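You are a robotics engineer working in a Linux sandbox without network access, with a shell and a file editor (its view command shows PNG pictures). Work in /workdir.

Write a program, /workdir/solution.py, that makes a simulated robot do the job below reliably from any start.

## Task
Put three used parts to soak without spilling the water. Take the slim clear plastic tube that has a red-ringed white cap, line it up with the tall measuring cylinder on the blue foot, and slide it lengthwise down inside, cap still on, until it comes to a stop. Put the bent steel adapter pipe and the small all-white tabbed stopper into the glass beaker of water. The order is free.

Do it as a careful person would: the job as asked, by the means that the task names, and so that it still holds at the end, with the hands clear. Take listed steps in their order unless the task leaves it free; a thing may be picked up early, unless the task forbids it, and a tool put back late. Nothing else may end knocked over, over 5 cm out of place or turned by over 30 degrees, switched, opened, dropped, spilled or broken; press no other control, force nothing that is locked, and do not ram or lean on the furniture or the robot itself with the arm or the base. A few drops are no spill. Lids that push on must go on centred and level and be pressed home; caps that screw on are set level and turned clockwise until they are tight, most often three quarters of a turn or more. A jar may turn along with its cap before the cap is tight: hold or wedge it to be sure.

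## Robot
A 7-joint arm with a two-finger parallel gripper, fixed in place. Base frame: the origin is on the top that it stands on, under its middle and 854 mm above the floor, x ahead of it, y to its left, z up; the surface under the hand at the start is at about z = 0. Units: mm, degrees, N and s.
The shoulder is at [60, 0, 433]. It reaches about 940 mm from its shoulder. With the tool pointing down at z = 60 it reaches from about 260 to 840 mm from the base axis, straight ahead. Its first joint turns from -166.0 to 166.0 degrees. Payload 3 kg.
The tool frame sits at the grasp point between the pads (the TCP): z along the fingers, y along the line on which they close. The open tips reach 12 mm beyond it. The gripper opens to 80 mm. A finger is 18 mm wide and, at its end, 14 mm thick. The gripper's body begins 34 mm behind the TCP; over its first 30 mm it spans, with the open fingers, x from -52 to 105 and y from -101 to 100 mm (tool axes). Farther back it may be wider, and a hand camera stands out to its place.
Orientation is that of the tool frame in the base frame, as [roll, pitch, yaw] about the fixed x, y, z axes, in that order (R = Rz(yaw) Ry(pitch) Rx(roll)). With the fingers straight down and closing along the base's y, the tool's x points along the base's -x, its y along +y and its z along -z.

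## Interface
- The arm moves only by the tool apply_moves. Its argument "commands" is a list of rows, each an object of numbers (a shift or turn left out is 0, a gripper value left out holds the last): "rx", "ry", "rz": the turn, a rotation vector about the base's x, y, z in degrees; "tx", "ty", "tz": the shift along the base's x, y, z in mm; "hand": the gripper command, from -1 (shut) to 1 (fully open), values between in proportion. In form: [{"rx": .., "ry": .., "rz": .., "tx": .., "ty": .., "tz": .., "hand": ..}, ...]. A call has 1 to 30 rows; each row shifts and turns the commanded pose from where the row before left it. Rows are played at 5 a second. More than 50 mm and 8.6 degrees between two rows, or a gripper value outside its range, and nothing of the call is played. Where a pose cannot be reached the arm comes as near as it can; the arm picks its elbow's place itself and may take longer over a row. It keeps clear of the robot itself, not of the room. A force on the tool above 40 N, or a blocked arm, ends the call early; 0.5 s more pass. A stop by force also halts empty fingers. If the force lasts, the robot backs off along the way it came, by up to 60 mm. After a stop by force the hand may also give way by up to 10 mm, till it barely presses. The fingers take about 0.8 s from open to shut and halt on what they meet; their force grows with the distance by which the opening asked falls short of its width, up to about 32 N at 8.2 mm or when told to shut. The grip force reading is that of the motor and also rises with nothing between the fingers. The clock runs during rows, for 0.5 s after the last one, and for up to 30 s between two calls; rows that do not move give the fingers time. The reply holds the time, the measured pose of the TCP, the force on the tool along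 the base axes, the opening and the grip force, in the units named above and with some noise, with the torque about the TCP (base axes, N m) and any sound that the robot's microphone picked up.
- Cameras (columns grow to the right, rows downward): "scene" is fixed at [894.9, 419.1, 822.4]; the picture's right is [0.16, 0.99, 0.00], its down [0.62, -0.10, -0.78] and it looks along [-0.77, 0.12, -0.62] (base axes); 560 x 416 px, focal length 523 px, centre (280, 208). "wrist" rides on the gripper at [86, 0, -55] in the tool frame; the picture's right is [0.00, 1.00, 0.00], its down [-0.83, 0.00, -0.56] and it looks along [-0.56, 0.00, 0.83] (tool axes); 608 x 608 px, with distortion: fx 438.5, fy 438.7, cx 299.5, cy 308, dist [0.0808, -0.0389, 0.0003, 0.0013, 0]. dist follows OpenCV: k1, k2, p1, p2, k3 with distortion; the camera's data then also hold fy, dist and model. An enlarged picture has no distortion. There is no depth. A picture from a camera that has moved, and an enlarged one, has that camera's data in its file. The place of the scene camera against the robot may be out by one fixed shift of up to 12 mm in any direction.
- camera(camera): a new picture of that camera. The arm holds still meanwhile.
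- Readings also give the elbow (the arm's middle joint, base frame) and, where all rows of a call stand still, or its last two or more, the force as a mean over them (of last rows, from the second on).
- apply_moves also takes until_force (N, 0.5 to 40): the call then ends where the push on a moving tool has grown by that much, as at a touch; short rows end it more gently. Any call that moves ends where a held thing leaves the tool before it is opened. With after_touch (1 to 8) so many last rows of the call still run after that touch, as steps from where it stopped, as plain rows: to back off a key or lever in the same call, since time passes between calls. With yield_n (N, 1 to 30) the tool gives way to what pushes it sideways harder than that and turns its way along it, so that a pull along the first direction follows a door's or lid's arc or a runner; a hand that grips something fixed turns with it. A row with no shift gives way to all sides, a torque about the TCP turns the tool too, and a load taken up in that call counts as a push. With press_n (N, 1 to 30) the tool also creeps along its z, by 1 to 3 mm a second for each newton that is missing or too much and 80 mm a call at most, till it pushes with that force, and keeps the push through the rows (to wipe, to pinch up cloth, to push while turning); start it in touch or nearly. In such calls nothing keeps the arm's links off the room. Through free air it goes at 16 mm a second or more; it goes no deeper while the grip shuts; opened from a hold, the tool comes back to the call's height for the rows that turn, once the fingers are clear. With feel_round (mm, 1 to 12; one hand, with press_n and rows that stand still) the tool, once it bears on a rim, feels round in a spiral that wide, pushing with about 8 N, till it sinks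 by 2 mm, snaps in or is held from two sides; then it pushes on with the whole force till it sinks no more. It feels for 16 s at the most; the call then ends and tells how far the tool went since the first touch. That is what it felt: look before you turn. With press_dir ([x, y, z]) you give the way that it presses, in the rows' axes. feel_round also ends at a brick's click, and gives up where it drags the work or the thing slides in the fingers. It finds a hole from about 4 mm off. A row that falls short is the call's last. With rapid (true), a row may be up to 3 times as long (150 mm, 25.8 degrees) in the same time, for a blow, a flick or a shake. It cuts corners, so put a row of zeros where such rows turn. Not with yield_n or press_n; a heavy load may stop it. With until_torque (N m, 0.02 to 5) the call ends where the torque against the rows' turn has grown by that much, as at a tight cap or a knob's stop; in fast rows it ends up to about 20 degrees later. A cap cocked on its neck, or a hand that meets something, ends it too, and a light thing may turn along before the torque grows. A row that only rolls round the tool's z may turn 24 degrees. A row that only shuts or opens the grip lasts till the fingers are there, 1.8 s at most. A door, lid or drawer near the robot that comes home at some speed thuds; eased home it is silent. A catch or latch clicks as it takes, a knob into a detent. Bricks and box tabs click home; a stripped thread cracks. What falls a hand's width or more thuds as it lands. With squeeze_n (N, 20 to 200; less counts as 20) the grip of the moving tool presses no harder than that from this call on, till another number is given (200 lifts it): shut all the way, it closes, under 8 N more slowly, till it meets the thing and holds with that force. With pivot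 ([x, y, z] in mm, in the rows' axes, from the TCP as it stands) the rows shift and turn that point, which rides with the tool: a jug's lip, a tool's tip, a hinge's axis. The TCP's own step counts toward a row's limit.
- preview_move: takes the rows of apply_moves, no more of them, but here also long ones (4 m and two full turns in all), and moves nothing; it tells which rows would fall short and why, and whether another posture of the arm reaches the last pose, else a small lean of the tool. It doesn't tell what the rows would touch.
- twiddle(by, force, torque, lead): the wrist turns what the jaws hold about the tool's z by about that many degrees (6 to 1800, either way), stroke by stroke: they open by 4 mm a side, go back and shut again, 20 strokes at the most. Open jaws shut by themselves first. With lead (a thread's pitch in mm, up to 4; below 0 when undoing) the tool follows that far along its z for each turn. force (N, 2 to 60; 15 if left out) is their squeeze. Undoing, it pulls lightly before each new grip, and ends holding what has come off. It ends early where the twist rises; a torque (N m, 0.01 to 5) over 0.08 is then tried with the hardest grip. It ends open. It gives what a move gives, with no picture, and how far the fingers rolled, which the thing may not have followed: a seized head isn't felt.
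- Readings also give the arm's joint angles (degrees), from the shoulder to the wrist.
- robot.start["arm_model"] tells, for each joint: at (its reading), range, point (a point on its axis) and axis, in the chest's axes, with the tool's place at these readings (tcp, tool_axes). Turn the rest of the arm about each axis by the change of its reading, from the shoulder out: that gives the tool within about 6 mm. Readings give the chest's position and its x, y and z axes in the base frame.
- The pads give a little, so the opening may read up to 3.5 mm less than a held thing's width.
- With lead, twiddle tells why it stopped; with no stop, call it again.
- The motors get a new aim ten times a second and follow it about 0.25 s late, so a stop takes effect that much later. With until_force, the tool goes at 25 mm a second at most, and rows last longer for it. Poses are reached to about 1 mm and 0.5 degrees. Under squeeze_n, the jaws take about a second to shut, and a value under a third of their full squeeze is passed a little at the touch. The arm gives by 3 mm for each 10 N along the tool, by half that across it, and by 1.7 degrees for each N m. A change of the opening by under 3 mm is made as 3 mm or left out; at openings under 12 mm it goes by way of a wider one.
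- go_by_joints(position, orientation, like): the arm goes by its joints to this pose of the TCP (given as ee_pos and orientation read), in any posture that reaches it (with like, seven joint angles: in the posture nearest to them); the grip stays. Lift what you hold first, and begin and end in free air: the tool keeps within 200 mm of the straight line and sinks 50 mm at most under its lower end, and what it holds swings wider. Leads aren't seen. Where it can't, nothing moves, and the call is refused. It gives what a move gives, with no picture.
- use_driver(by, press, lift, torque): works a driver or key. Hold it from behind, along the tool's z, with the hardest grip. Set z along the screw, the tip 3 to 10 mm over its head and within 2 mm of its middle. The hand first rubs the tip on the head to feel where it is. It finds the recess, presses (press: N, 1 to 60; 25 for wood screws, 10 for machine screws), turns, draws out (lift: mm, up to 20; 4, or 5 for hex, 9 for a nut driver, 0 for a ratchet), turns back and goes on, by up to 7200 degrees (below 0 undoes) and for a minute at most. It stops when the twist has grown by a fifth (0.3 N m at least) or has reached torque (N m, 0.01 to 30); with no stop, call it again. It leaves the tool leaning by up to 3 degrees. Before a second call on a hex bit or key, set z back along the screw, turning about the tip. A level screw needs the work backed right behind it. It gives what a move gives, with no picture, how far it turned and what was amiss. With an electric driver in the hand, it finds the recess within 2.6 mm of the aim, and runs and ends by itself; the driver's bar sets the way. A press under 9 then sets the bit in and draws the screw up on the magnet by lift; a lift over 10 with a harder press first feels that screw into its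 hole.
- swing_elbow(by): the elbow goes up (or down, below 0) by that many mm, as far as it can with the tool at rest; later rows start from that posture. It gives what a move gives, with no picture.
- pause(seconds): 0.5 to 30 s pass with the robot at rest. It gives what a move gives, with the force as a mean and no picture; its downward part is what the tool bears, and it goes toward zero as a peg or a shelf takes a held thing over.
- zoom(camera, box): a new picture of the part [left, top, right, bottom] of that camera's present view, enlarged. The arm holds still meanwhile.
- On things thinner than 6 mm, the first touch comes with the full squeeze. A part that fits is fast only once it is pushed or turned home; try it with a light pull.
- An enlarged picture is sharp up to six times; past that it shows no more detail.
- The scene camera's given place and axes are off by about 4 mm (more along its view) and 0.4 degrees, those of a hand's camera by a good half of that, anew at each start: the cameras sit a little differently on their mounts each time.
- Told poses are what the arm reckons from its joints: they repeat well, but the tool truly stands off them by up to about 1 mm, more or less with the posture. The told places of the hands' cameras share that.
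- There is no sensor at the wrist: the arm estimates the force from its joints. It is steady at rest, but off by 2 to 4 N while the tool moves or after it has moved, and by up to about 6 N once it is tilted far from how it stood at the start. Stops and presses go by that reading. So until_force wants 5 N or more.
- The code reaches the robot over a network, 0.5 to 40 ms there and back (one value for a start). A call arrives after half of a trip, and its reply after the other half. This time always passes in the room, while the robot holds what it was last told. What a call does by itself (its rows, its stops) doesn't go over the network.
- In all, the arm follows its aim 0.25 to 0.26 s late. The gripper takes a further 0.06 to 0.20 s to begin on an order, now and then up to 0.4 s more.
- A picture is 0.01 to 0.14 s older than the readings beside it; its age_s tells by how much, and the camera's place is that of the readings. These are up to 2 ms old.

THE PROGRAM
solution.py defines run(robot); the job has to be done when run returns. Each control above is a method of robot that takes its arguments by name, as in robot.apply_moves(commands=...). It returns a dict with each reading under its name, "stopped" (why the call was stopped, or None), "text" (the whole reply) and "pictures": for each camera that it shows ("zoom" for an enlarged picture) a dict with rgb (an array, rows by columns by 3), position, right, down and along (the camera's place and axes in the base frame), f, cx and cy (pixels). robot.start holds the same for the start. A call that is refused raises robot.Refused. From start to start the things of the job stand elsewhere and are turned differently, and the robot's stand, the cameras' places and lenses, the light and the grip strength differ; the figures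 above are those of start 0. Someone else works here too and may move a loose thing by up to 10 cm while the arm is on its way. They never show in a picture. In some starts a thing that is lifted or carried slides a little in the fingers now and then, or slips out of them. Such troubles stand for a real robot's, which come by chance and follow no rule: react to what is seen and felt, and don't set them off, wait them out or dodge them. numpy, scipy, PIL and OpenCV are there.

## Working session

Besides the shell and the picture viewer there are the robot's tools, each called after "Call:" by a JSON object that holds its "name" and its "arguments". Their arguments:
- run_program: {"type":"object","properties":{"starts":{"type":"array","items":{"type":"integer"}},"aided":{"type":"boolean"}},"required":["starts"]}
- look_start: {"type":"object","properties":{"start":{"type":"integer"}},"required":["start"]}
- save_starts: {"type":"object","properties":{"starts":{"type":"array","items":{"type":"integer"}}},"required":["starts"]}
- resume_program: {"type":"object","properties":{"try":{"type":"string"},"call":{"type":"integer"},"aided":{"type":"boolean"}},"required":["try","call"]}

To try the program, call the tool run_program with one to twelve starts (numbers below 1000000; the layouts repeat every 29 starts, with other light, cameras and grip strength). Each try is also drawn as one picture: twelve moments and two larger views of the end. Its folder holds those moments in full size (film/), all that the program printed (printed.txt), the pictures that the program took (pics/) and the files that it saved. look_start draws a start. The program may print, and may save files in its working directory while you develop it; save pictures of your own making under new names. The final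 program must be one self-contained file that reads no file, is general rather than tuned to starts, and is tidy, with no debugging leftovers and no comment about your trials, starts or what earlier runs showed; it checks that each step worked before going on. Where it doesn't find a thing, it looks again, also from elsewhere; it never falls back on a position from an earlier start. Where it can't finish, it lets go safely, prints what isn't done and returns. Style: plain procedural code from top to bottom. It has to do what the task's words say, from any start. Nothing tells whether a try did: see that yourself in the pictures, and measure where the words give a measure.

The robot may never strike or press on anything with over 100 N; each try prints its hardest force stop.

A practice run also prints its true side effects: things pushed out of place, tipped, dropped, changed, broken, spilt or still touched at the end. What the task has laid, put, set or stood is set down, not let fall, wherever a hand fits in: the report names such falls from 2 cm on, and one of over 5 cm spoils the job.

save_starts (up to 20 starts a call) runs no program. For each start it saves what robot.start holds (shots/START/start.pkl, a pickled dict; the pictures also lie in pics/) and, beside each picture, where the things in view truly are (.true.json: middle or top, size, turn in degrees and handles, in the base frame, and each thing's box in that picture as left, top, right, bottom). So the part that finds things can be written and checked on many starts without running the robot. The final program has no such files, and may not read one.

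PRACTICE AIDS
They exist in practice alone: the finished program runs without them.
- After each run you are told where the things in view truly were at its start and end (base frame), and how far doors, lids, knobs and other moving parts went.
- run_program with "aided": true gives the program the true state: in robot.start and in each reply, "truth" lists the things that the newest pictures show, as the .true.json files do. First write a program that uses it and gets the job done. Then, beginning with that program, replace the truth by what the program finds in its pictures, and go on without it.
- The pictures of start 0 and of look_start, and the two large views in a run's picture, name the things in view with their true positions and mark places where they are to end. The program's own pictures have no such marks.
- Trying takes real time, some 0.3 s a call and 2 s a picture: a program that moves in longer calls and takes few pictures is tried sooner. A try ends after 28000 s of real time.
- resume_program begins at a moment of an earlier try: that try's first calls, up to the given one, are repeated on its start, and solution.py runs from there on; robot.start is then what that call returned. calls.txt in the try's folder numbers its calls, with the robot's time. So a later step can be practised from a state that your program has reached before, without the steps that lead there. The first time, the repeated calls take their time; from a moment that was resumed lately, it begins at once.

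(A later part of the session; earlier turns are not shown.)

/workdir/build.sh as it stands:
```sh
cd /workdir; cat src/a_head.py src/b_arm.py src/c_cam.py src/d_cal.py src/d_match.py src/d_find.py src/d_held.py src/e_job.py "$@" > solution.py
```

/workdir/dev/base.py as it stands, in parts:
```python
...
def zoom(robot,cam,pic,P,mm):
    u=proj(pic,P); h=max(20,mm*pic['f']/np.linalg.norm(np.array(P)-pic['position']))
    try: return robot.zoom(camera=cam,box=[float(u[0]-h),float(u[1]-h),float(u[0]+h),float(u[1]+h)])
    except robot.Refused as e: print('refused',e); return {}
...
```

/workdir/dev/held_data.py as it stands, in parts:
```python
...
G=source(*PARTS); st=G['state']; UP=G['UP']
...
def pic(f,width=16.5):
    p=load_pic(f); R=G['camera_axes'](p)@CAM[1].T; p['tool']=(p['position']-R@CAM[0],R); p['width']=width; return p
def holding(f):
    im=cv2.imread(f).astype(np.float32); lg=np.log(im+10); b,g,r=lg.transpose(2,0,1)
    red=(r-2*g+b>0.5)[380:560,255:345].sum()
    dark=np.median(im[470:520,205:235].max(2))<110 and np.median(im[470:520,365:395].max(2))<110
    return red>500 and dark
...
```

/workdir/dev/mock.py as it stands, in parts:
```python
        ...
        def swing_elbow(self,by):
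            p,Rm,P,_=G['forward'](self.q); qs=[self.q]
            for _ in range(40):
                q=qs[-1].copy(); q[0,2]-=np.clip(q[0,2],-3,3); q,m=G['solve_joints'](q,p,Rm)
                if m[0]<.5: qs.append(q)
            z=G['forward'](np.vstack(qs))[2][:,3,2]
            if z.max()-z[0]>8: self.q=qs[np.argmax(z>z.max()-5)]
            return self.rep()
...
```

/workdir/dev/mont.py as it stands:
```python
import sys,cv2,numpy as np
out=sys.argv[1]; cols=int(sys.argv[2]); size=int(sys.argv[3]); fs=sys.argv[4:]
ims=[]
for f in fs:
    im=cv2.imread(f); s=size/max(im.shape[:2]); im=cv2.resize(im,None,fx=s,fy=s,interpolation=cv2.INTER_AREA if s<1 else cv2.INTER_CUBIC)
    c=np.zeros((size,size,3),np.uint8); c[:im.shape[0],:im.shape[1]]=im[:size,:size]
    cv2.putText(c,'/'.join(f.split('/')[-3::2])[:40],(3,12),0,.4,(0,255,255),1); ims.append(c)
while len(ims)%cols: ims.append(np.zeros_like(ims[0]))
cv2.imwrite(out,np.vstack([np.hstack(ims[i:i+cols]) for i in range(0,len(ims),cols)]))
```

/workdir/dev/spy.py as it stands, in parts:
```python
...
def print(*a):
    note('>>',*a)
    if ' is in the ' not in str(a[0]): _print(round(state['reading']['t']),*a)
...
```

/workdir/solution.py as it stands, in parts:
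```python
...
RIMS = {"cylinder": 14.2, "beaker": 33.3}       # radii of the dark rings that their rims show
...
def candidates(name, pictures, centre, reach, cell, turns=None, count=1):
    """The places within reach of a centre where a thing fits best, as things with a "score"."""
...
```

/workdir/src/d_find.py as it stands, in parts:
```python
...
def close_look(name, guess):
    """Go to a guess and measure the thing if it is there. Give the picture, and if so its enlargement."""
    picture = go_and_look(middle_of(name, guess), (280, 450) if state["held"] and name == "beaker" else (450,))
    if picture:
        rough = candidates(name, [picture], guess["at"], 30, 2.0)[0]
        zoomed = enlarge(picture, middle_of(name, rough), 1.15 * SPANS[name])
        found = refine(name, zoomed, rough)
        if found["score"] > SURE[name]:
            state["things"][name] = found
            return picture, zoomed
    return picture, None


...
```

```bash
cd /workdir && cat > dev/e_rough.py <<'E'
import sys; sys.path.insert(0,'/workdir/dev')
from held_data import *
def job(d):
    out=[]; st['mount']=np.zeros(6)
    for zf in sorted(glob.glob(d+'/pics/*zoom.png')):
        n=int(os.path.basename(zf)[:3]); wf=d+'/pics/%03d_wrist.png'%(n-1)
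        if not os.path.exists(wf): continue
        z=pic(zf,80); p=pic(wf,16.5 if holding(wf) else 80)
        if abs(z['position'][2]-450)>8 or z['f']<2000: continue
        o,r=G['rays_of'](z,np.array([z['rgb'].shape[1::-1]])/2); c=o+r[0]*(245-o[2])/r[0,2]
        if abs(25.3*z['f']/np.linalg.norm(c-o)-304)>25: continue
        z['tool']=p['tool']; z['width']=p['width']
        t=G['candidates']('cylinder',[z],c,30,.5)[0]
        if t['score']<.3: t=G['candidates']('cylinder',[p],c,45,.5)[0]
        row=[wf[14:-10],t['score']]
        for cell in (2.,1.4,1.):
            a=G['candidates']('cylinder',[p],t['at']+(3,-4,0),30,cell)[0]; row+=[a['score'],np.linalg.norm(a['at']-t['at'])]
        out.append(row)
    return out
if __name__=='__main__':
    import multiprocessing as mp; cv2.setNumThreads(1)
    with mp.Pool(2) as P: R=sum(P.map(job,sorted(glob.glob('/workdir/runs/06[2-7]*')+glob.glob('/workdir/runs/07[1-3]*'))),[])
    A=np.array([r[1:] for r in R]); print(len(A)); print(np.percentile(A,[0,2,10,50,98,100],axis=0))
    for r in R:
        if max(r[3::2])>4 or r[6]<.25: print(r[0],np.array(r[1:]))
E
time python3 dev/e_rough.py
```

```text
335
[[ 0.12  0.    1.    0.02  0.28  0.07  0.  ]
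 [ 0.13  0.    1.    0.04  0.28  0.09  0.  ]
 [ 0.15  0.    1.    0.06  0.28  0.11  0.  ]
 [ 1.01  0.31  1.    0.53  0.28  0.75  0.  ]
 [ 1.49  0.63 34.13  1.05 11.72  1.37 11.49]
 [ 1.52  0.68 35.    1.13 12.09  1.45 12.17]]
062_start229/pics/106 [ 0.15  0.02 11.18  0.08 11.4   0.14 11.18]
062_start229/pics/194 [0.23 0.05 3.   0.09 1.22 0.17 0.  ]
062_start230/pics/106 [ 0.14  0.   10.82  0.06 11.22  0.09 10.82]
062_start230/pics/163 [ 0.17  0.03  5.    0.07 11.22  0.14 11.18]
062_start231/pics/104 [ 0.14  0.01 10.63  0.06 12.09  0.11 11.4 ]
062_start231/pics/178 [ 0.18  0.05  2.24  0.07 11.12  0.14 11.05]
062_start232/pics/105 [ 0.13  0.   34.13  0.04  7.8   0.09  7.28]
062_start232/pics/163 [0.16 0.01 5.39 0.04 4.56 0.09 1.  ]
062_start233/pics/107 [0.16 0.02 6.71 0.07 0.28 0.13 4.24]
062_start233/pics/167 [ 0.21  0.04 11.    0.09  2.    0.17  1.  ]
062_start234/pics/106 [ 0.16  0.02 11.18  0.07 11.69  0.16 11.7 ]
062_start234/pics/165 [ 0.2   0.07 11.18  0.08  0.28  0.16  0.  ]
062_start235/pics/108 [ 0.15  0.   34.13  0.05  6.53  0.11 11.18]
062_start235/pics/181 [ 0.2   0.06 11.7   0.1   0.28  0.16  0.  ]
062_start236/pics/106 [ 0.16  0.02 10.63  0.08 11.    0.15  8.94]
062_start236/pics/167 [0.17 0.08 1.   0.08 0.28 0.13 0.  ]
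062_start237/pics/108 [ 0.15  0.   34.13  0.07  9.    0.14  3.  ]
062_start237/pics/165 [ 0.19  0.06 14.04  0.09 11.12  0.13  0.  ]
062_start238/pics/192 [ 0.15  0.   34.13  0.06  6.22  0.13  5.  ]
062_start238/pics/284 [ 0.19  0.05  1.    0.06  2.    0.12 10.3 ]
062_start239/pics/109 [ 0.15  0.   34.13  0.06  5.66  0.13  9.9 ]
062_start239/pics/165 [0.24 0.02 7.28 0.07 0.28 0.15 1.  ]
062_start240/pics/110 [0.15 0.02 5.   0.08 6.18 0.13 4.24]
062_start240/pics/167 [0.15 0.07 9.22 0.07 6.97 0.13 1.  ]
064_start231/pics/105 [ 0.14  0.01 11.7   0.06 11.85  0.11 12.08]
064_start231/pics/176 [0.19 0.04 3.61 0.06 4.18 0.14 1.  ]
064_start238/pics/184 [ 0.16  0.   34.13  0.07  5.11  0.12  9.  ]
064_start238/pics/247 [ 0.19  0.11  9.85  0.09 10.    0.15  8.25]
064_start247/pics/197 [ 0.14  0.   34.13  0.02  3.23  0.08  2.24]
064_start247/pics/254 [0.17 0.07 1.   0.07 0.28 0.11 0.  ]
065_start241/pics/110 [ 0.15  0.   11.18  0.07 11.69  0.13 11.4 ]
065_start241/pics/169 [ 0.18  0.06  6.4   0.07 11.56  0.13 11.18]
065_start242/pics/106 [ 0.13  0.   34.13  0.03  0.28  0.09  0.  ]
065_start242/pics/164 [0.17 0.08 2.24 0.09 1.22 0.13 0.  ]
065_start243/pics/109 [0.16 0.02 1.   0.1  0.28 0.18 0.  ]
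065_start243/pics/167 [0.17 0.06 1.   0.09 0.28 0.15 0.  ]
065_start244/pics/111 [ 0.15  0.   31.95  0.05  5.    0.12  5.  ]
065_start244/pics/199 [0.21 0.09 3.   0.08 1.22 0.16 0.  ]
065_start245/pics/104 [0.15 0.02 9.22 0.07 9.   0.13 8.6 ]
065_start245/pics/164 [0.2  0.09 1.   0.1  1.22 0.17 0.  ]
065_start246/pics/105 [ 0.16  0.   34.13  0.06  1.22  0.13  1.  ]
065_start246/pics/163 [0.19 0.08 1.   0.08 2.86 0.14 1.41]
065_start248/pics/110 [ 0.16  0.02 10.63  0.07  9.9   0.14 11.7 ]
065_start248/pics/168 [0.18 0.07 8.06 0.09 9.82 0.17 4.12]
065_start249/pics/139 [ 0.14  0.01 32.39  0.06  0.28  0.12  0.  ]
065_start249/pics/200 [ 0.18  0.03 11.18  0.06  0.28  0.12  0.  ]
065_start250/pics/107 [ 0.14  0.   12.21  0.05 12.09  0.1  11.66]
065_start250/pics/167 [ 0.18  0.05  9.85  0.08 10.04  0.14 10.  ]
065_start251/pics/126 [ 0.15  0.   34.13  0.05  9.31  0.11 10.63]
065_start251/pics/183 [0.19 0.06 1.   0.09 1.22 0.15 3.  ]
065_start252/pics/106 [0.14 0.01 7.81 0.04 1.7  0.1  0.  ]
065_start252/pics/167 [0.17 0.06 2.24 0.06 2.86 0.12 1.  ]
065_start253/pics/107 [ 0.14  0.   34.13  0.04 11.4   0.1   1.  ]
065_start253/pics/165 [0.17 0.04 1.   0.06 1.22 0.13 2.24]
066_start254/pics/108 [ 0.16  0.01 11.18  0.08 11.12  0.14  9.9 ]
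066_start254/pics/167 [0.21 0.06 8.06 0.09 0.28 0.18 0.  ]
066_start255/pics/107 [ 0.16  0.01 11.7   0.06 11.4   0.13 12.17]
066_start255/pics/166 [ 0.23  0.05  3.    0.1  10.96  0.16 11.31]
066_start256/pics/125 [ 0.17  0.01 10.05  0.07  3.05  0.14  3.61]
066_start256/pics/184 [0.18 0.06 1.   0.1  1.22 0.17 1.  ]
066_start257/pics/106 [ 0.13  0.   34.13  0.03  5.92  0.08  0.  ]
066_start257/pics/167 [ 0.19  0.05  3.61  0.06 11.4   0.13  3.61]
066_start258/pics/107 [ 0.16  0.   11.    0.07 11.01  0.13 10.82]
066_start258/pics/203 [0.21 0.05 2.24 0.09 1.7  0.17 2.83]
066_start259/pics/110 [0.13 0.02 1.   0.06 0.28 0.1  0.  ]
066_start259/pics/169 [ 0.19  0.05  5.    0.08 11.01  0.13  0.  ]
066_start260/pics/108 [ 0.14  0.   34.13  0.04  7.3   0.09  7.28]
066_start260/pics/166 [0.17 0.01 6.71 0.04 1.61 0.11 1.  ]
066_start261/pics/106 [ 0.14  0.   11.7   0.06 12.08  0.11 11.7 ]
066_start261/pics/164 [0.16 0.01 6.4  0.05 1.7  0.12 0.  ]
066_start262/pics/106 [0.15 0.02 8.54 0.07 8.73 0.13 8.54]
066_start262/pics/164 [0.19 0.06 9.85 0.11 3.05 0.17 3.61]
066_start263/pics/108 [ 0.14  0.   34.13  0.04  5.33  0.1   6.4 ]
066_start263/pics/167 [ 0.18  0.06 10.82  0.07 11.76  0.13  1.41]
066_start264/pics/110 [ 0.16  0.   34.13  0.07 10.07  0.14 10.  ]
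066_start264/pics/183 [ 0.18  0.05 11.    0.07  0.28  0.14  0.  ]
066_start265/pics/107 [0.16 0.01 6.4  0.08 6.18 0.14 5.83]
066_start265/pics/166 [0.2  0.05 4.12 0.1  2.86 0.16 2.24]
067_start10007/pics/107 [ 0.16  0.   34.13  0.06  6.53  0.14  6.71]
067_start10007/pics/165 [0.21 0.05 7.   0.07 5.4  0.15 0.  ]
067_start131071/pics/106 [ 0.14  0.   34.13  0.04  0.28  0.1   2.24]
067_start131071/pics/165 [ 0.19  0.07  1.    0.08 11.22  0.15  1.41]
067_start23456/pics/111 [0.13 0.   4.12 0.05 1.61 0.1  2.  ]
067_start23456/pics/171 [0.17 0.06 3.61 0.06 3.68 0.11 2.83]
067_start250001/pics/107 [ 0.14  0.   34.13  0.06  1.22  0.11  0.  ]
067_start250001/pics/166 [ 0.2   0.06  3.    0.07  2.61  0.13 10.77]
067_start333337/pics/107 [ 0.15  0.01  1.    0.05 11.85  0.12  0.  ]
067_start333337/pics/165 [0.21 0.05 1.   0.09 0.28 0.16 0.  ]
067_start480019/pics/108 [ 0.15  0.   34.13  0.06  6.36  0.11  7.28]
067_start480019/pics/167 [ 0.19  0.07 10.44  0.09  0.28  0.18  0.  ]
067_start48211/pics/107 [ 0.13  0.   34.13  0.03  4.77  0.09  0.  ]
067_start48211/pics/166 [0.17 0.08 1.   0.08 1.61 0.13 0.  ]
067_start555001/pics/105 [ 0.15  0.01 10.63  0.06 10.96  0.11 10.63]
067_start555001/pics/163 [ 0.17  0.02  5.    0.07 11.22  0.14  0.  ]
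067_start700123/pics/106 [0.16 0.   3.61 0.07 7.89 0.14 3.  ]
067_start700123/pics/163 [0.18 0.07 1.   0.09 2.86 0.14 4.12]
067_start77003/pics/108 [0.16 0.   9.22 0.07 8.24 0.15 7.62]
067_start77003/pics/167 [0.18 0.09 1.   0.11 0.28 0.18 2.83]
067_start812345/pics/106 [ 0.15  0.02 11.    0.09 11.07  0.15  9.85]
067_start812345/pics/193 [0.23 0.07 1.   0.11 0.28 0.18 0.  ]
067_start999983/pics/105 [ 0.16  0.   34.13  0.05  8.94  0.12  0.  ]
067_start999983/pics/163 [ 0.18  0.07  1.    0.07 10.15  0.13 10.  ]
071_start261/pics/106 [ 0.14  0.   34.13  0.05 11.69  0.1   5.  ]
071_start261/pics/164 [0.17 0.02 9.22 0.05 0.28 0.11 1.41]
072_start900000/pics/111 [ 0.16  0.   34.13  0.06  5.66  0.13  5.  ]
072_start900000/pics/170 [0.21 0.04 1.   0.07 0.28 0.15 0.  ]
072_start900001/pics/194 [ 0.15  0.   34.13  0.06  4.    0.13  4.  ]
072_start900001/pics/249 [0.19 0.06 1.   0.1  0.28 0.14 0.  ]
072_start900002/pics/108 [ 0.14  0.   34.13  0.04 11.46  0.1  11.05]
072_start900002/pics/168 [0.18 0.03 3.61 0.06 9.73 0.11 1.  ]
072_start900003/pics/142 [ 0.15  0.   32.76  0.06 11.07  0.12 11.05]
072_start900003/pics/219 [ 0.2   0.07  1.    0.11 11.07  0.18  0.  ]
072_start900004/pics/107 [ 0.14  0.01 11.18  0.06 10.04  0.09  8.54]
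072_start900004/pics/165 [0.2  0.05 6.71 0.07 0.28 0.14 0.  ]
072_start900005/pics/106 [ 0.14  0.   34.13  0.04  8.1   0.09  8.06]
072_start900005/pics/165 [ 0.19  0.05  1.    0.07 10.13  0.14 10.  ]
072_start900006/pics/107 [ 0.12  0.   34.13  0.02  2.86  0.07  1.  ]
072_start900006/pics/165 [0.16 0.03 2.24 0.06 0.28 0.11 0.  ]
072_start900007/pics/107 [0.15 0.   1.   0.07 0.28 0.12 0.  ]
072_start900007/pics/167 [0.19 0.05 1.   0.08 7.66 0.14 0.  ]
072_start900008/pics/108 [ 0.15  0.   11.18  0.06 11.    0.12  5.66]
072_start900008/pics/167 [0.22 0.04 3.61 0.09 1.7  0.16 0.  ]
072_start900009/pics/106 [0.15 0.   1.   0.07 0.28 0.13 0.  ]
072_start900009/pics/178 [ 0.19  0.04 10.63  0.08 10.96  0.15 12.08]
072_start900010/pics/109 [ 0.15  0.   34.13  0.06  0.28  0.12  7.81]
072_start900010/pics/168 [0.19 0.07 1.   0.09 1.61 0.14 1.  ]
072_start900011/pics/106 [ 0.17  0.   34.13  0.05  1.22  0.12  2.  ]
072_start900011/pics/165 [0.22 0.07 2.24 0.07 9.48 0.16 1.  ]
073_start900012/pics/105 [0.15 0.01 1.   0.08 0.28 0.13 0.  ]
073_start900012/pics/193 [ 0.21  0.03  2.24  0.09 11.3   0.16  0.  ]
073_start900013/pics/107 [ 0.16  0.01 10.82  0.05 11.22  0.12  2.  ]
073_start900013/pics/167 [ 0.21  0.07 11.18  0.1   2.    0.16  0.  ]
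073_start900014/pics/106 [ 0.14  0.   34.13  0.03  7.28  0.1   8.94]
073_start900014/pics/166 [0.16 0.05 3.   0.06 0.28 0.11 1.41]
073_start900015/pics/105 [ 0.15  0.01 35.    0.06 12.    0.13  0.  ]
073_start900015/pics/178 [0.21 0.02 3.   0.07 5.66 0.14 0.  ]
073_start900016/pics/107 [0.15 0.02 5.   0.07 4.18 0.12 5.1 ]
073_start900016/pics/167 [ 0.2   0.08 11.18  0.1   0.28  0.16  1.  ]
073_start900017/pics/108 [ 0.14  0.   34.13  0.04  1.22  0.1   5.  ]
073_start900017/pics/167 [0.16 0.04 2.24 0.07 1.22 0.12 3.16]
073_start900018/pics/110 [ 0.18  0.02  7.28  0.08 10.    0.14  7.62]
073_start900018/pics/170 [ 0.23  0.04  2.24  0.11  3.01  0.19 11.18]
073_start900019/pics/110 [ 0.16  0.01 10.05  0.05  8.68  0.12  9.43]
073_start900019/pics/168 [0.18 0.05 1.   0.08 9.9  0.14 9.9 ]
073_start900020/pics/105 [0.18 0.01 9.43 0.07 1.61 0.14 1.  ]
073_start900020/pics/164 [0.17 0.03 3.61 0.09 3.68 0.14 4.24]
073_start900021/pics/150 [ 0.9   0.   34.13  0.12  1.22  0.4   0.  ]
073_start900021/pics/154 [ 0.88  0.   34.13  0.12  1.22  0.4   0.  ]
073_start900021/pics/200 [0.13 0.05 8.06 0.04 5.11 0.08 0.  ]
073_start900021/pics/270 [0.14 0.03 9.22 0.05 1.61 0.09 1.  ]
073_start900022/pics/111 [0.15 0.01 1.   0.08 1.61 0.16 0.  ]
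073_start900022/pics/169 [0.18 0.03 1.   0.08 3.4  0.14 2.24]
073_start900023/pics/106 [ 0.16  0.03 10.44  0.09 11.4   0.13  0.  ]
073_start900023/pics/163 [ 0.18  0.06  3.61  0.08 11.36  0.13  1.41]
real	0m31.052s
user	0m53.126s
sys	0m5.357s
```

```bash
cd /workdir && cat > dev/e_rough2.py <<'E'
import sys; sys.path.insert(0,'/workdir/dev')
from held_data import *
def job(d):
    out=[]; st['mount']=np.zeros(6)
    for zf in sorted(glob.glob(d+'/pics/*zoom.png')):
        wf=d+'/pics/%03d_wrist.png'%(int(os.path.basename(zf)[:3])-1)
        if not os.path.exists(wf): continue
        z=pic(zf,80); p=pic(wf,16.5 if holding(wf) else 80); z['tool']=p['tool']; z['width']=p['width']
        o,r=G['rays_of'](z,np.array([z['rgb'].shape[1::-1]])/2)
        for k,name in enumerate(('cylinder','beaker')):
            c=o+r[0]*(G['LEVELS'][name]-o[2])/r[0,2]
            if abs(1.15*G['SPANS'][name]*z['f']/np.linalg.norm(c-o)-304)>30: continue
            t=G['candidates'](name,[z],c,10,.5)[0]
            if t['score']<.4: continue
            row=[k]
            for cell in (2.,1.):
                a=G['candidates'](name,[p],t['at']+(3,-4,0),30,cell)[0]; row+=[a['score'],np.linalg.norm(a['at']-t['at'])]
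            out.append(row)
    return out
if __name__=='__main__':
    import multiprocessing as mp; cv2.setNumThreads(1)
    with mp.Pool(2) as P: A=np.array(sum(P.map(job,sorted(glob.glob('/workdir/runs/06[2-7]*')+glob.glob('/workdir/runs/07[1-3]*'))),[]))
    for k in (0,1): print(k,(A[:,0]==k).sum()); print(np.percentile(A[A[:,0]==k,1:],[0,2,50,100],axis=0))
E
python3 dev/e_rough2.py
python3 - <<'E'
s=open('/workdir/src/d_find.py').read()
a='rough = candidates(name, [picture], guess["at"], 30, 2.0)[0]'
assert s.count(a)==1
open('/workdir/src/d_find.py','w').write(s.replace(a,'rough = candidates(name, [picture], guess["at"], 30, 1.0 if name in RIMS else 2.0)[0]'))
E
bash build.sh; awk 'length>120' solution.py; diff old/solution_0900.py solution.py
```

```text
0 177
[[0.01 1.   0.52 0.  ]
 [0.08 1.   0.62 0.  ]
 [0.48 1.   1.07 0.  ]
 [0.68 2.24 1.45 1.  ]]
1 312
[[0.31 1.   0.89 0.  ]
 [0.41 1.   1.16 0.  ]
 [0.86 1.   1.46 0.  ]
 [1.32 1.   1.56 1.41]]
830c830
<         rough = candidates(name, [picture], guess["at"], 30, 2.0)[0]
---
>         rough = candidates(name, [picture], guess["at"], 30, 1.0 if name in RIMS else 2.0)[0]
```

Call:
{"name": "run_program", "arguments": {"starts": [900024,900025,900026,900027,900028,900050,610001,620002,630003,640004,650005,660006]}}

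```text
start 900024: the program ran to its end; ended at 266 s after 197 calls; force stops 0; side effects: none; picture: runs/074_start900024/film.png
truly, at the start (base frame, mm): plastic reservoir tube middle [366.0, 497.0, 9.0], turned -135.0 degrees; measuring cylinder middle [257.0, 656.0, 121.0], turned -10.0 degrees; white tabbed stopper middle [18.0, 589.0, 6.0], turned -179.0 degrees; lab beaker middle [78.0, 646.0, 44.0], turned -2.0 degrees; bent steel adapter middle [68.0, 359.0, 5.0], turned -135.0 degrees; front carton flap middle [591.0, 455.0, 314.0], turned to 104.0 degrees (shut 0.0, open 180.0); back carton flap middle [639.0, 408.0, 314.0], turned to 104.0 degrees (shut 0.0, open 180.0)
truly, at the end (base frame, mm): plastic reservoir tube middle [257.0, 656.0, 196.0], turned -120.0 degrees; measuring cylinder middle [257.0, 656.0, 121.0], turned -10.0 degrees; white tabbed stopper middle [91.0, 661.0, 33.0], turned -133.0 degrees; lab beaker middle [78.0, 646.0, 44.0], turned -2.0 degrees; bent steel adapter middle [81.0, 648.0, 42.0], turned 141.0 degrees; red-ringed cap middle [257.0, 656.0, 255.0], turned -120.0 degrees; front carton flap middle [591.0, 455.0, 314.0], turned to 104.0 degrees (shut 0.0, open 180.0); back carton flap middle [639.0, 408.0, 314.0], turned to 104.0 degrees (shut 0.0, open 180.0)
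truly, parts that move: front carton flap turns from 0 (shut) to 180 (open) degrees: 104 at the start, 104 to 104 on the way, 104 at the end; back carton flap turns from 0 (shut) to 180 (open) degrees: 104 at the start, 104 to 104 on the way, 104 at the end; valve knob turns from 0 (shut) to 180 (open) degrees: -0 at the start, -0 to -0 on the way, -0 at the end
the stopper is in the beaker
the adapter is in the beaker
the tube is in the cylinder

start 900025: the program ran to its end; ended at 338 s after 228 calls; force stops 0; side effects: none; picture: runs/074_start900025/film.png
truly, at the start (base frame, mm): plastic reservoir tube middle [402.0, 461.0, 9.0], turned -135.0 degrees; measuring cylinder middle [218.0, 443.0, 121.0], turned 73.0 degrees; white tabbed stopper middle [400.0, 738.0, 6.0], turned -57.0 degrees; lab beaker middle [-3.0, 475.0, 44.0], turned -57.0 degrees; bent steel adapter middle [104.0, 324.0, 5.0], turned -135.0 degrees; front carton flap middle [627.0, 420.0, 314.0], turned to 104.0 degrees (shut 0.0, open 180.0); back carton flap middle [674.0, 373.0, 314.0], turned to 104.0 degrees (shut 0.0, open 180.0)
truly, at the end (base frame, mm): plastic reservoir tube middle [217.0, 442.0, 196.0], turned 14.0 degrees; measuring cylinder middle [218.0, 443.0, 121.0], turned 73.0 degrees; lab beaker middle [-3.0, 475.0, 44.0], turned -57.0 degrees; bent steel adapter middle [-1.0, 473.0, 42.0], turned 58.0 degrees; red-ringed cap middle [217.0, 442.0, 255.0], turned 14.0 degrees; front carton flap middle [627.0, 420.0, 314.0], turned to 104.0 degrees (shut 0.0, open 180.0)
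truly, parts that move: front carton flap turns from 0 (shut) to 180 (open) degrees: 104 at the start, 104 to 104 on the way, 104 at the end; back carton flap turns from 0 (shut) to 180 (open) degrees: 104 at the start, 104 to 104 on the way, 104 at the end; valve knob turns from 0 (shut) to 180 (open) degrees: -0 at the start, -0 to -0 on the way, -0 at the end
the stopper is in the beaker
the adapter is in the beaker
moving the tube to where it can be taken properly
the tube is in the cylinder

start 900026: the program ran to its end; ended at 331 s after 238 calls; force stops 0; side effects: none; picture: runs/074_start900026/film.png
truly, at the start (base frame, mm): plastic reservoir tube middle [610.0, 42.0, 9.0], turned 180.0 degrees; measuring cylinder middle [711.0, 150.0, 121.0], turned -138.0 degrees; white tabbed stopper middle [647.0, 263.0, 6.0], turned 97.0 degrees; lab beaker middle [237.0, 268.0, 44.0], turned 156.0 degrees; bent steel adapter middle [302.0, 155.0, 5.0], turned 180.0 degrees
truly, at the end (base frame, mm): measuring cylinder middle [711.0, 150.0, 121.0], turned -138.0 degrees; white tabbed stopper middle [216.0, 268.0, 33.0], turned -174.0 degrees; lab beaker middle [237.0, 268.0, 44.0], turned 157.0 degrees; bent steel adapter middle [236.0, 269.0, 42.0], turned -49.0 degrees
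truly, parts that move: front carton flap turns from 0 (shut) to 180 (open) degrees: 104 at the start, 104 to 104 on the way, 104 at the end; back carton flap turns from 0 (shut) to 180 (open) degrees: 104 at the start, 104 to 104 on the way, 104 at the end; valve knob turns from 0 (shut) to 180 (open) degrees: -0 at the start, -0 to -0 on the way, -0 at the end
the stopper is in the beaker
searching the bench for the adapter
searching the bench for the adapter
the adapter is nowhere to be seen
moving the tube to where it can be taken properly
the tube is in the cylinder
the adapter is in the beaker

start 900027: the program ran to its end; ended at 302 s after 231 calls; force stops 0; side effects: none; picture: runs/074_start900027/film.png
truly, at the start (base frame, mm): plastic reservoir tube middle [402.0, 461.0, 9.0], turned -135.0 degrees; measuring cylinder middle [304.0, 583.0, 121.0], turned -45.0 degrees; white tabbed stopper middle [244.0, 388.0, 6.0], turned 54.0 degrees; lab beaker middle [139.0, 448.0, 44.0], turned -34.0 degrees; bent steel adapter middle [104.0, 324.0, 5.0], turned -135.0 degrees
truly, at the end (base frame, mm): plastic reservoir tube middle [304.0, 583.0, 196.0], turned -90.0 degrees; measuring cylinder middle [304.0, 583.0, 121.0], turned -45.0 degrees; white tabbed stopper middle [119.0, 452.0, 29.0], turned -8.0 degrees; lab beaker middle [138.0, 448.0, 44.0], turned -34.0 degrees; bent steel adapter middle [141.0, 448.0, 42.0], turned 6.0 degrees; red-ringed cap middle [304.0, 583.0, 255.0], turned -90.0 degrees
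truly, parts that move: back carton flap turns from 0 (shut) to 180 (open) degrees: 104 at the start, 104 to 104 on the way, 104 at the end; front carton flap turns from 0 (shut) to 180 (open) degrees: 104 at the start, 104 to 104 on the way, 104 at the end; valve knob turns from 0 (shut) to 180 (open) degrees: -0 at the start, -0 to -0 on the way, -0 at the end
the stopper is in the beaker
moving the adapter to where it can be taken properly
the adapter is in the beaker
the tube is in the cylinder

start 900028: the program ran to its end; ended at 287 s after 232 calls; force stops 0; side effects: none; picture: runs/074_start900028/film.png
truly, at the start (base frame, mm): plastic reservoir tube middle [610.0, 142.0, 9.0], turned 180.0 degrees; measuring cylinder middle [734.0, 224.0, 121.0], turned 162.0 degrees; white tabbed stopper middle [433.0, 325.0, 6.0], turned 91.0 degrees; lab beaker middle [307.0, 454.0, 44.0], turned -91.0 degrees; bent steel adapter middle [302.0, 255.0, 5.0], turned 180.0 degrees
truly, at the end (base frame, mm): plastic reservoir tube middle [734.0, 225.0, 196.0], turned -151.0 degrees; measuring cylinder middle [734.0, 223.0, 121.0], turned 163.0 degrees; white tabbed stopper middle [311.0, 433.0, 33.0], turned 68.0 degrees; lab beaker middle [307.0, 454.0, 44.0], turned -91.0 degrees; bent steel adapter middle [307.0, 454.0, 42.0], turned 46.0 degrees; red-ringed cap middle [734.0, 225.0, 255.0], turned -151.0 degrees; front carton flap middle [740.0, -47.0, 314.0], turned to 104.0 degrees (shut 0.0, open 180.0); back carton flap middle [740.0, -114.0, 314.0], turned to 104.0 degrees (shut 0.0, open 180.0); tall carton middle [740.0, -80.0, 150.0], turned 180.0 degrees
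truly, parts that move: front carton flap turns from 0 (shut) to 180 (open) degrees: 104 at the start, 104 to 104 on the way, 104 at the end; back carton flap turns from 0 (shut) to 180 (open) degrees: 104 at the start, 104 to 104 on the way, 104 at the end; valve knob turns from 0 (shut) to 180 (open) degrees: -0 at the start, -0 to -0 on the way, -0 at the end
the stopper is in the beaker
the adapter is in the beaker
moving the tube to where it can be taken properly
the tube is in the cylinder

start 900050: the program ran to its end; ended at 379 s after 273 calls; force stops 0; side effects: none; picture: runs/074_start900050/film.png
truly, at the start (base frame, mm): plastic reservoir tube middle [366.0, 497.0, 9.0], turned -135.0 degrees; measuring cylinder middle [252.0, 596.0, 121.0], turned 42.0 degrees; white tabbed stopper middle [345.0, 791.0, 6.0], turned 64.0 degrees; lab beaker middle [113.0, 511.0, 44.0], turned 164.0 degrees; bent steel adapter middle [68.0, 359.0, 5.0], turned -135.0 degrees
truly, at the end (base frame, mm): plastic reservoir tube middle [252.0, 598.0, 196.0], turned -105.0 degrees; measuring cylinder middle [252.0, 596.0, 121.0], turned 41.0 degrees; lab beaker middle [113.0, 511.0, 44.0], turned 163.0 degrees; bent steel adapter middle [111.0, 512.0, 45.0], turned -141.0 degrees; red-ringed cap middle [252.0, 598.0, 255.0], turned -105.0 degrees; front carton flap middle [592.0, 455.0, 314.0], turned to 104.0 degrees (shut 0.0, open 180.0)
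truly, parts that move: front carton flap turns from 0 (shut) to 180 (open) degrees: 104 at the start, 104 to 104 on the way, 104 at the end; back carton flap turns from 0 (shut) to 180 (open) degrees: 104 at the start, 104 to 104 on the way, 104 at the end; valve knob turns from 0 (shut) to 180 (open) degrees: -0 at the start, -0 to -0 on the way, -0 at the end
standing the cylinder aside to get at the stopper
the stopper is in the beaker
the adapter has slid by 14 mm in the fingers
the adapter is in the beaker
the tube is in the cylinder

start 610001: the program ran to its end; ended at 357 s after 289 calls; force stops 0; side effects: none; picture: runs/074_start610001/film.png
truly, at the start (base frame, mm): plastic reservoir tube middle [331.0, 461.0, 9.0], turned -135.0 degrees; measuring cylinder middle [283.0, 759.0, 121.0], turned 131.0 degrees; white tabbed stopper middle [236.0, 726.0, 6.0], turned -30.0 degrees; lab beaker middle [118.0, 661.0, 44.0], turned -171.0 degrees; bent steel adapter middle [33.0, 324.0, 5.0], turned -135.0 degrees; front carton flap middle [556.0, 420.0, 314.0], turned to 104.0 degrees (shut 0.0, open 180.0); back carton flap middle [603.0, 372.0, 314.0], turned to 104.0 degrees (shut 0.0, open 180.0); tall carton middle [580.0, 396.0, 150.0], turned -135.0 degrees
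truly, at the end (base frame, mm): plastic reservoir tube middle [288.0, 757.0, 196.0], turned -105.0 degrees; measuring cylinder middle [286.0, 759.0, 121.0], turned 131.0 degrees; lab beaker middle [118.0, 659.0, 44.0], turned -171.0 degrees; bent steel adapter middle [120.0, 655.0, 42.0], turned -139.0 degrees; red-ringed cap middle [288.0, 757.0, 255.0], turned -105.0 degrees; front carton flap middle [556.0, 420.0, 314.0], turned to 104.0 degrees (shut 0.0, open 180.0)
truly, parts that move: front carton flap turns from 0 (shut) to 180 (open) degrees: 104 at the start, 104 to 104 on the way, 104 at the end; back carton flap turns from 0 (shut) to 180 (open) degrees: 104 at the start, 104 to 104 on the way, 104 at the end; valve knob turns from 0 (shut) to 180 (open) degrees: -0 at the start, -0 to -0 on the way, -0 at the end
standing the cylinder aside to get at the stopper
the stopper is in the beaker
the adapter is in the beaker
the tube is in the cylinder

start 620002: the program ran to its end; ended at 358 s after 248 calls; force stops 0; side effects: none; picture: runs/074_start620002/film.png
truly, at the start (base frame, mm): plastic reservoir tube middle [610.0, 42.0, 9.0], turned 180.0 degrees; measuring cylinder middle [711.0, 150.0, 121.0], turned -138.0 degrees; white tabbed stopper middle [647.0, 263.0, 6.0], turned 97.0 degrees; lab beaker middle [237.0, 268.0, 44.0], turned 156.0 degrees; bent steel adapter middle [302.0, 155.0, 5.0], turned 180.0 degrees
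truly, at the end (base frame, mm): measuring cylinder middle [711.0, 150.0, 121.0], turned -138.0 degrees; white tabbed stopper middle [247.0, 256.0, 33.0], turned 62.0 degrees; lab beaker middle [236.0, 268.0, 44.0], turned 156.0 degrees; bent steel adapter middle [236.0, 269.0, 42.0], turned 37.0 degrees
truly, parts that move: front carton flap turns from 0 (shut) to 180 (open) degrees: 104 at the start, 104 to 104 on the way, 104 at the end; back carton flap turns from 0 (shut) to 180 (open) degrees: 104 at the start, 104 to 104 on the way, 104 at the end; valve knob turns from 0 (shut) to 180 (open) degrees: -0 at the start, -0 to -0 on the way, -0 at the end
the stopper is in the beaker
searching the bench for the adapter
searching the bench for the adapter
the adapter is nowhere to be seen
moving the tube to where it can be taken properly
the tube did not go home; drawing it out again
the tube did not go home; drawing it out again
the tube is in the cylinder
the adapter is in the beaker

start 630003: the program ran to its end; ended at 335 s after 241 calls; force stops 0; side effects: none; picture: runs/074_start630003/film.png
truly, at the start (base frame, mm): plastic reservoir tube middle [331.0, 532.0, 9.0], turned -135.0 degrees; measuring cylinder middle [176.0, 605.0, 121.0], turned 56.0 degrees; white tabbed stopper middle [377.0, 655.0, 6.0], turned -166.0 degrees; lab beaker middle [36.0, 693.0, 44.0], turned 39.0 degrees; bent steel adapter middle [33.0, 394.0, 5.0], turned -135.0 degrees
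truly, at the end (base frame, mm): plastic reservoir tube middle [177.0, 604.0, 196.0], turned -105.0 degrees; measuring cylinder middle [176.0, 605.0, 121.0], turned 56.0 degrees; lab beaker middle [36.0, 693.0, 44.0], turned 39.0 degrees; bent steel adapter middle [37.0, 693.0, 42.0], turned -151.0 degrees; red-ringed cap middle [177.0, 604.0, 255.0], turned -105.0 degrees; front carton flap middle [556.0, 490.0, 314.0], turned to 104.0 degrees (shut 0.0, open 180.0)
truly, parts that move: front carton flap turns from 0 (shut) to 180 (open) degrees: 104 at the start, 104 to 104 on the way, 104 at the end; back carton flap turns from 0 (shut) to 180 (open) degrees: 104 at the start, 104 to 104 on the way, 104 at the end; valve knob turns from 0 (shut) to 180 (open) degrees: -0 at the start, -0 to -0 on the way, -0 at the end
the stopper slipped out of the fingers
found the stopper at another place
the stopper is in the beaker
the adapter is in the beaker
the tube is in the cylinder

start 640004: the program ran to its end; ended at 269 s after 202 calls; force stops 0; side effects: none; picture: runs/074_start640004/film.png
truly, at the start (base frame, mm): plastic reservoir tube middle [366.0, 497.0, 9.0], turned -135.0 degrees; measuring cylinder middle [279.0, 838.0, 121.0], turned 180.0 degrees; white tabbed stopper middle [257.0, 458.0, 6.0], turned 32.0 degrees; lab beaker middle [228.0, 707.0, 44.0], turned 42.0 degrees; bent steel adapter middle [68.0, 359.0, 5.0], turned -135.0 degrees; front carton flap middle [592.0, 455.0, 314.0], turned to 104.0 degrees (shut 0.0, open 180.0); back carton flap middle [639.0, 408.0, 314.0], turned to 104.0 degrees (shut 0.0, open 180.0); tall carton middle [615.0, 431.0, 150.0], turned -135.0 degrees
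truly, at the end (base frame, mm): plastic reservoir tube middle [280.0, 836.0, 196.0], turned -165.0 degrees; measuring cylinder middle [279.0, 838.0, 121.0], turned 179.0 degrees; white tabbed stopper middle [213.0, 720.0, 33.0], turned -85.0 degrees; lab beaker middle [228.0, 707.0, 44.0], turned 42.0 degrees; bent steel adapter middle [234.0, 708.0, 42.0], turned -84.0 degrees; red-ringed cap middle [280.0, 836.0, 255.0], turned -165.0 degrees
truly, parts that move: front carton flap turns from 0 (shut) to 180 (open) degrees: 104 at the start, 104 to 104 on the way, 104 at the end; back carton flap turns from 0 (shut) to 180 (open) degrees: 104 at the start, 104 to 104 on the way, 104 at the end; valve knob turns from 0 (shut) to 180 (open) degrees: -0 at the start, -0 to -0 on the way, -0 at the end
the stopper is in the beaker
the adapter is in the beaker
the tube is in the cylinder

start 650005: the program ran to its end; ended at 293 s after 219 calls; force stops 0; side effects: none; picture: runs/074_start650005/film.png
truly, at the start (base frame, mm): plastic reservoir tube middle [366.0, 497.0, 9.0], turned -135.0 degrees; measuring cylinder middle [251.0, 788.0, 121.0], turned -81.0 degrees; white tabbed stopper middle [8.0, 518.0, 6.0], turned 88.0 degrees; lab beaker middle [143.0, 557.0, 44.0], turned -31.0 degrees; bent steel adapter middle [68.0, 359.0, 5.0], turned -135.0 degrees; front carton flap middle [592.0, 455.0, 314.0], turned to 104.0 degrees (shut 0.0, open 180.0)
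truly, at the end (base frame, mm): plastic reservoir tube middle [252.0, 789.0, 196.0], turned -105.0 degrees; measuring cylinder middle [251.0, 788.0, 121.0], turned -81.0 degrees; lab beaker middle [143.0, 557.0, 44.0], turned -31.0 degrees; bent steel adapter middle [143.0, 555.0, 42.0], turned 160.0 degrees; red-ringed cap middle [252.0, 789.0, 255.0], turned -105.0 degrees
truly, parts that move: front carton flap turns from 0 (shut) to 180 (open) degrees: 104 at the start, 104 to 104 on the way, 104 at the end; back carton flap turns from 0 (shut) to 180 (open) degrees: 104 at the start, 104 to 104 on the way, 104 at the end; valve knob turns from 0 (shut) to 180 (open) degrees: -0 at the start, -0 to -0 on the way, -0 at the end
the stopper is in the beaker
the adapter is in the beaker
the tube is in the cylinder

start 660006: the program ran to its end; ended at 271 s after 202 calls; force stops 0; side effects: none; picture: runs/074_start660006/film.png
truly, at the start (base frame, mm): plastic reservoir tube middle [610.0, 92.0, 9.0], turned 180.0 degrees; measuring cylinder middle [709.0, 347.0, 121.0], turned -91.0 degrees; white tabbed stopper middle [370.0, 280.0, 6.0], turned -64.0 degrees; lab beaker middle [285.0, 387.0, 44.0], turned -87.0 degrees; bent steel adapter middle [302.0, 205.0, 5.0], turned 180.0 degrees; front carton flap middle [740.0, -97.0, 314.0], turned to 104.0 degrees (shut 0.0, open 180.0); back carton flap middle [740.0, -164.0, 314.0], turned to 104.0 degrees (shut 0.0, open 180.0)
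truly, at the end (base frame, mm): plastic reservoir tube middle [708.0, 347.0, 196.0], turned 180.0 degrees; measuring cylinder middle [709.0, 347.0, 121.0], turned -91.0 degrees; lab beaker middle [285.0, 386.0, 44.0], turned -86.0 degrees; red-ringed cap middle [708.0, 347.0, 255.0], turned 180.0 degrees
truly, parts that move: front carton flap turns from 0 (shut) to 180 (open) degrees: 104 at the start, 104 to 104 on the way, 104 at the end; back carton flap turns from 0 (shut) to 180 (open) degrees: 104 at the start, 104 to 104 on the way, 104 at the end; valve knob turns from 0 (shut) to 180 (open) degrees: -0 at the start, -0 to -0 on the way, -0 at the end
the stopper is in the beaker
the adapter is in the beaker
the tube is in the cylinder
```

```bash
cd /workdir && cp solution.py old/solution_0930.py; d=runs/074_start900026; ls $d/pics | grep png | sed -n 19,60p | tr '\n' ' '; echo; sed -n 100,135p $d/calls.txt | tr '\n' ';'
```

```text
097_wrist.png 101_wrist.png 114_wrist.png 115_zoom.png 127_wrist.png 128_zoom.png 138_wrist.png 159_wrist.png 160_zoom.png 169_wrist.png 177_wrist.png 180_wrist.png 187_wrist.png 188_zoom.png 198_wrist.png 214_wrist.png 215_zoom.png 222_wrist.png 223_zoom.png 232_wrist.png 241_wrist.png 247_wrist.png 248_zoom.png 256_wrist.png 260_wrist.png 269_wrist.png 270_zoom.png 
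100 127.5 s apply_moves;101 128.7 s apply_moves;102 129.5 s swing_elbow;103 130.5 s apply_moves;104 130.6 s preview_move;105 133.1 s apply_moves;106 135.7 s apply_moves;107 136.7 s pause;108 136.7 s camera;109 137.0 s zoom;110 142.1 s preview_move;111 144.9 s apply_moves;112 145.8 s apply_moves;113 147.4 s apply_moves;114 148.9 s apply_moves;115 151.2 s apply_moves;116 152.3 s pause;117 152.3 s camera;118 155.1 s apply_moves;119 157.0 s apply_moves;120 159.1 s apply_moves;121 160.1 s apply_moves;122 161.4 s apply_moves;123 162.5 s apply_moves;124 167.4 s apply_moves;125 168.8 s apply_moves;126 170.2 s apply_moves;127 171.2 s apply_moves;128 172.9 s apply_moves;129 174.8 s apply_moves;130 175.3 s preview_move;131 177.2 s apply_moves;132 178.6 s apply_moves;133 179.9 s apply_moves;134 180.9 s pause;135 181.0 s camera;
```

```bash
cd /workdir && d=runs/074_start900026; sed -n 88,100p $d/calls.txt | tr '\n' ';'; python3 dev/mont.py /tmp/m.png 5 300 $(ls $d/pics/*wrist.png | sed -n '2~2p' | head -5) $d/pics/101_wrist.png $d/pics/114_wrist.png $d/pics/115_zoom.png $d/pics/222_wrist.png $d/pics/223_zoom.png; cat > /tmp/t.py <<'E'
import sys; sys.path.insert(0,'/workdir/dev')
from held_data import *
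for d in ('074_start900026','074_start620002','068_start333337'):
    fs=sorted(glob.glob('/workdir/runs/'+d+'/pics/*wrist.png'))[1:11]; P=[pic(f,80) for f in fs]; st['mount']=np.zeros(6)
    G['chart'](list(zip(P[::2],P[1::2]))); print(d,{n:(t['at'][:2].round(),round(t['score'],2)) for n,t in st['things'].items()},len(st['posts']))
E
python3 /tmp/t.py
```

```text
88 118.0 s apply_moves;89 119.5 s apply_moves;90 119.7 s preview_move;91 119.8 s preview_move;92 121.1 s apply_moves;93 122.5 s apply_moves;94 123.6 s swing_elbow;95 124.6 s pause;96 124.7 s camera;97 124.7 s zoom;98 125.8 s apply_moves;99 126.6 s swing_elbow;100 127.5 s apply_moves;074_start900026 {'cylinder': (array([710., 152.]), 0.62), 'beaker': (array([234., 270.]), 0.47), 'stopper': (array([648., 264.]), 0.75), 'adapter': (array([318., 154.]), 0.43), 'tube': (array([612., 106.]), 0.39)} 79
074_start620002 {'cylinder': (array([712., 148.]), 0.9), 'beaker': (array([236., 268.]), 0.48), 'stopper': (array([650., 262.]), 0.95), 'adapter': (array([320., 152.]), 0.42), 'tube': (array([614., 104.]), 0.41)} 79
068_start333337 {'cylinder': (array([710., 150.]), 0.79), 'beaker': (array([234., 270.]), 0.35), 'stopper': (array([648., 264.]), 0.6), 'adapter': (array([314., 158.]), 0.41), 'tube': (array([608., 106.]), 0.31)} 79
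```

View /tmp/m.png

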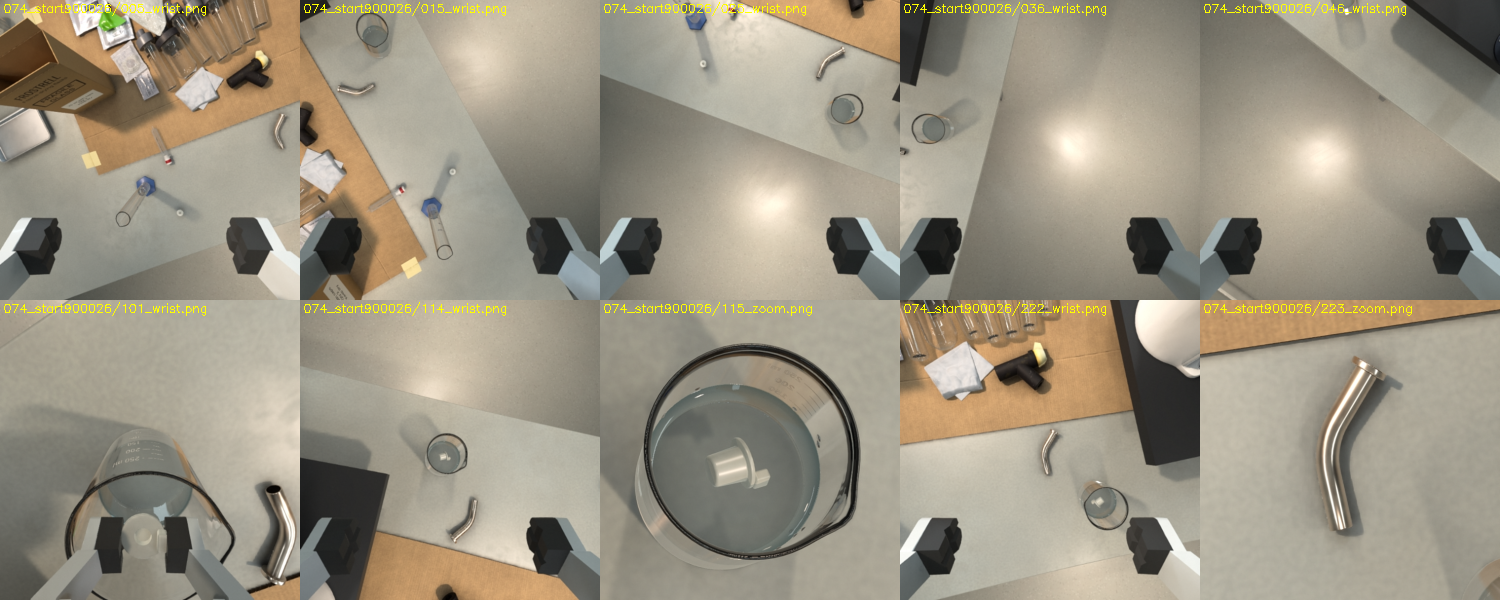

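```bash
cd /workdir && cat > solution.py <<'E'
import pickle
def run(robot):
    s=robot.start
    print(s['joint angles'],s['ee_pos'],s['orientation'],s['elbow'],s['text'][:200])
    print(s['arm_model']['at'],s['arm_model']['range'])
    r=robot.swing_elbow(by=150); print(r['joint angles'],r['elbow'],r['text'][:150])
E
```

```text
(no output)
```

Call:
{"name": "resume_program", "arguments": {"try": "074_start900026", "call": 100}}

```text
start 900026: the program ran to its end; ended at 128 s after 1 calls; force stops 0; side effects: none; picture: runs/075_start900026/film.png
truly, at the start (base frame, mm): plastic reservoir tube middle [610.0, 42.0, 9.0], turned 180.0 degrees; measuring cylinder middle [711.0, 150.0, 121.0], turned -138.0 degrees; white tabbed stopper middle [647.0, 263.0, 6.0], turned 97.0 degrees; lab beaker middle [237.0, 268.0, 44.0], turned 156.0 degrees; bent steel adapter middle [302.0, 155.0, 5.0], turned 180.0 degrees
truly, at the end (base frame, mm): plastic reservoir tube middle [610.0, 42.0, 9.0], turned 180.0 degrees; measuring cylinder middle [711.0, 150.0, 121.0], turned -138.0 degrees; white tabbed stopper middle [236.0, 272.0, 31.0], turned 89.0 degrees; lab beaker middle [237.0, 268.0, 44.0], turned 157.0 degrees; bent steel adapter middle [302.0, 155.0, 5.0], turned 180.0 degrees; long-port rubber valve middle [324.0, -13.0, 15.0], turned 100.0 degrees; valve knob middle [282.0, -34.0, 15.0], turned to -0.0 degrees (shut 0.0, open 180.0)
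truly, parts that move: front carton flap turns from 0 (shut) to 180 (open) degrees: 104 at the start, 104 to 104 on the way, 104 at the end; back carton flap turns from 0 (shut) to 180 (open) degrees: 104 at the start, 104 to 104 on the way, 104 at the end; valve knob turns from 0 (shut) to 180 (open) degrees: -0 at the start, -0 to -0 on the way, -0 at the end
[65.7, -44.4, -49.2, 164.3, -163.7, -32.9, -95.2] [211.3, 182.6, 375.8] [168.9, -42.5, 108.2] [42.0, -191.9, 697.0] t: 127.5
ee_pos: [211.3, 182.6, 375.8]
orientation: [168.9, -42.5, 108.2]
ft_force: [0.7, 1.2, -1.2]
mean force: [0.77, 1.38, -1.19]
ft_torque: [-0.02, 0.3, -0.11]
width: 80.0
gripper_force: 0.0
joint
[2.49, -45.52, 33.93, 137.77, 23.7, 83.07, 24.74] [[-164.0, 164.0], [-99.0, 99.0], [-164.0, 164.0], [6.0, 174.0], [-164.0, 164.0], [-33.0, 179.0], [-209.0, 119.0]]
[65.7, -44.4, -49.2, 164.3, -163.7, -32.9, -95.2] [42.0, -191.9, 697.0] t: 128.3
ee_pos: [211.3, 182.6, 375.7]
orientation: [168.9, -42.5, 108.2]
ft_force: [0.8, 1.4, -1.4]
ft_torque: [-0.03, 0.3, -0.1]
width: 80.0
gripper
```

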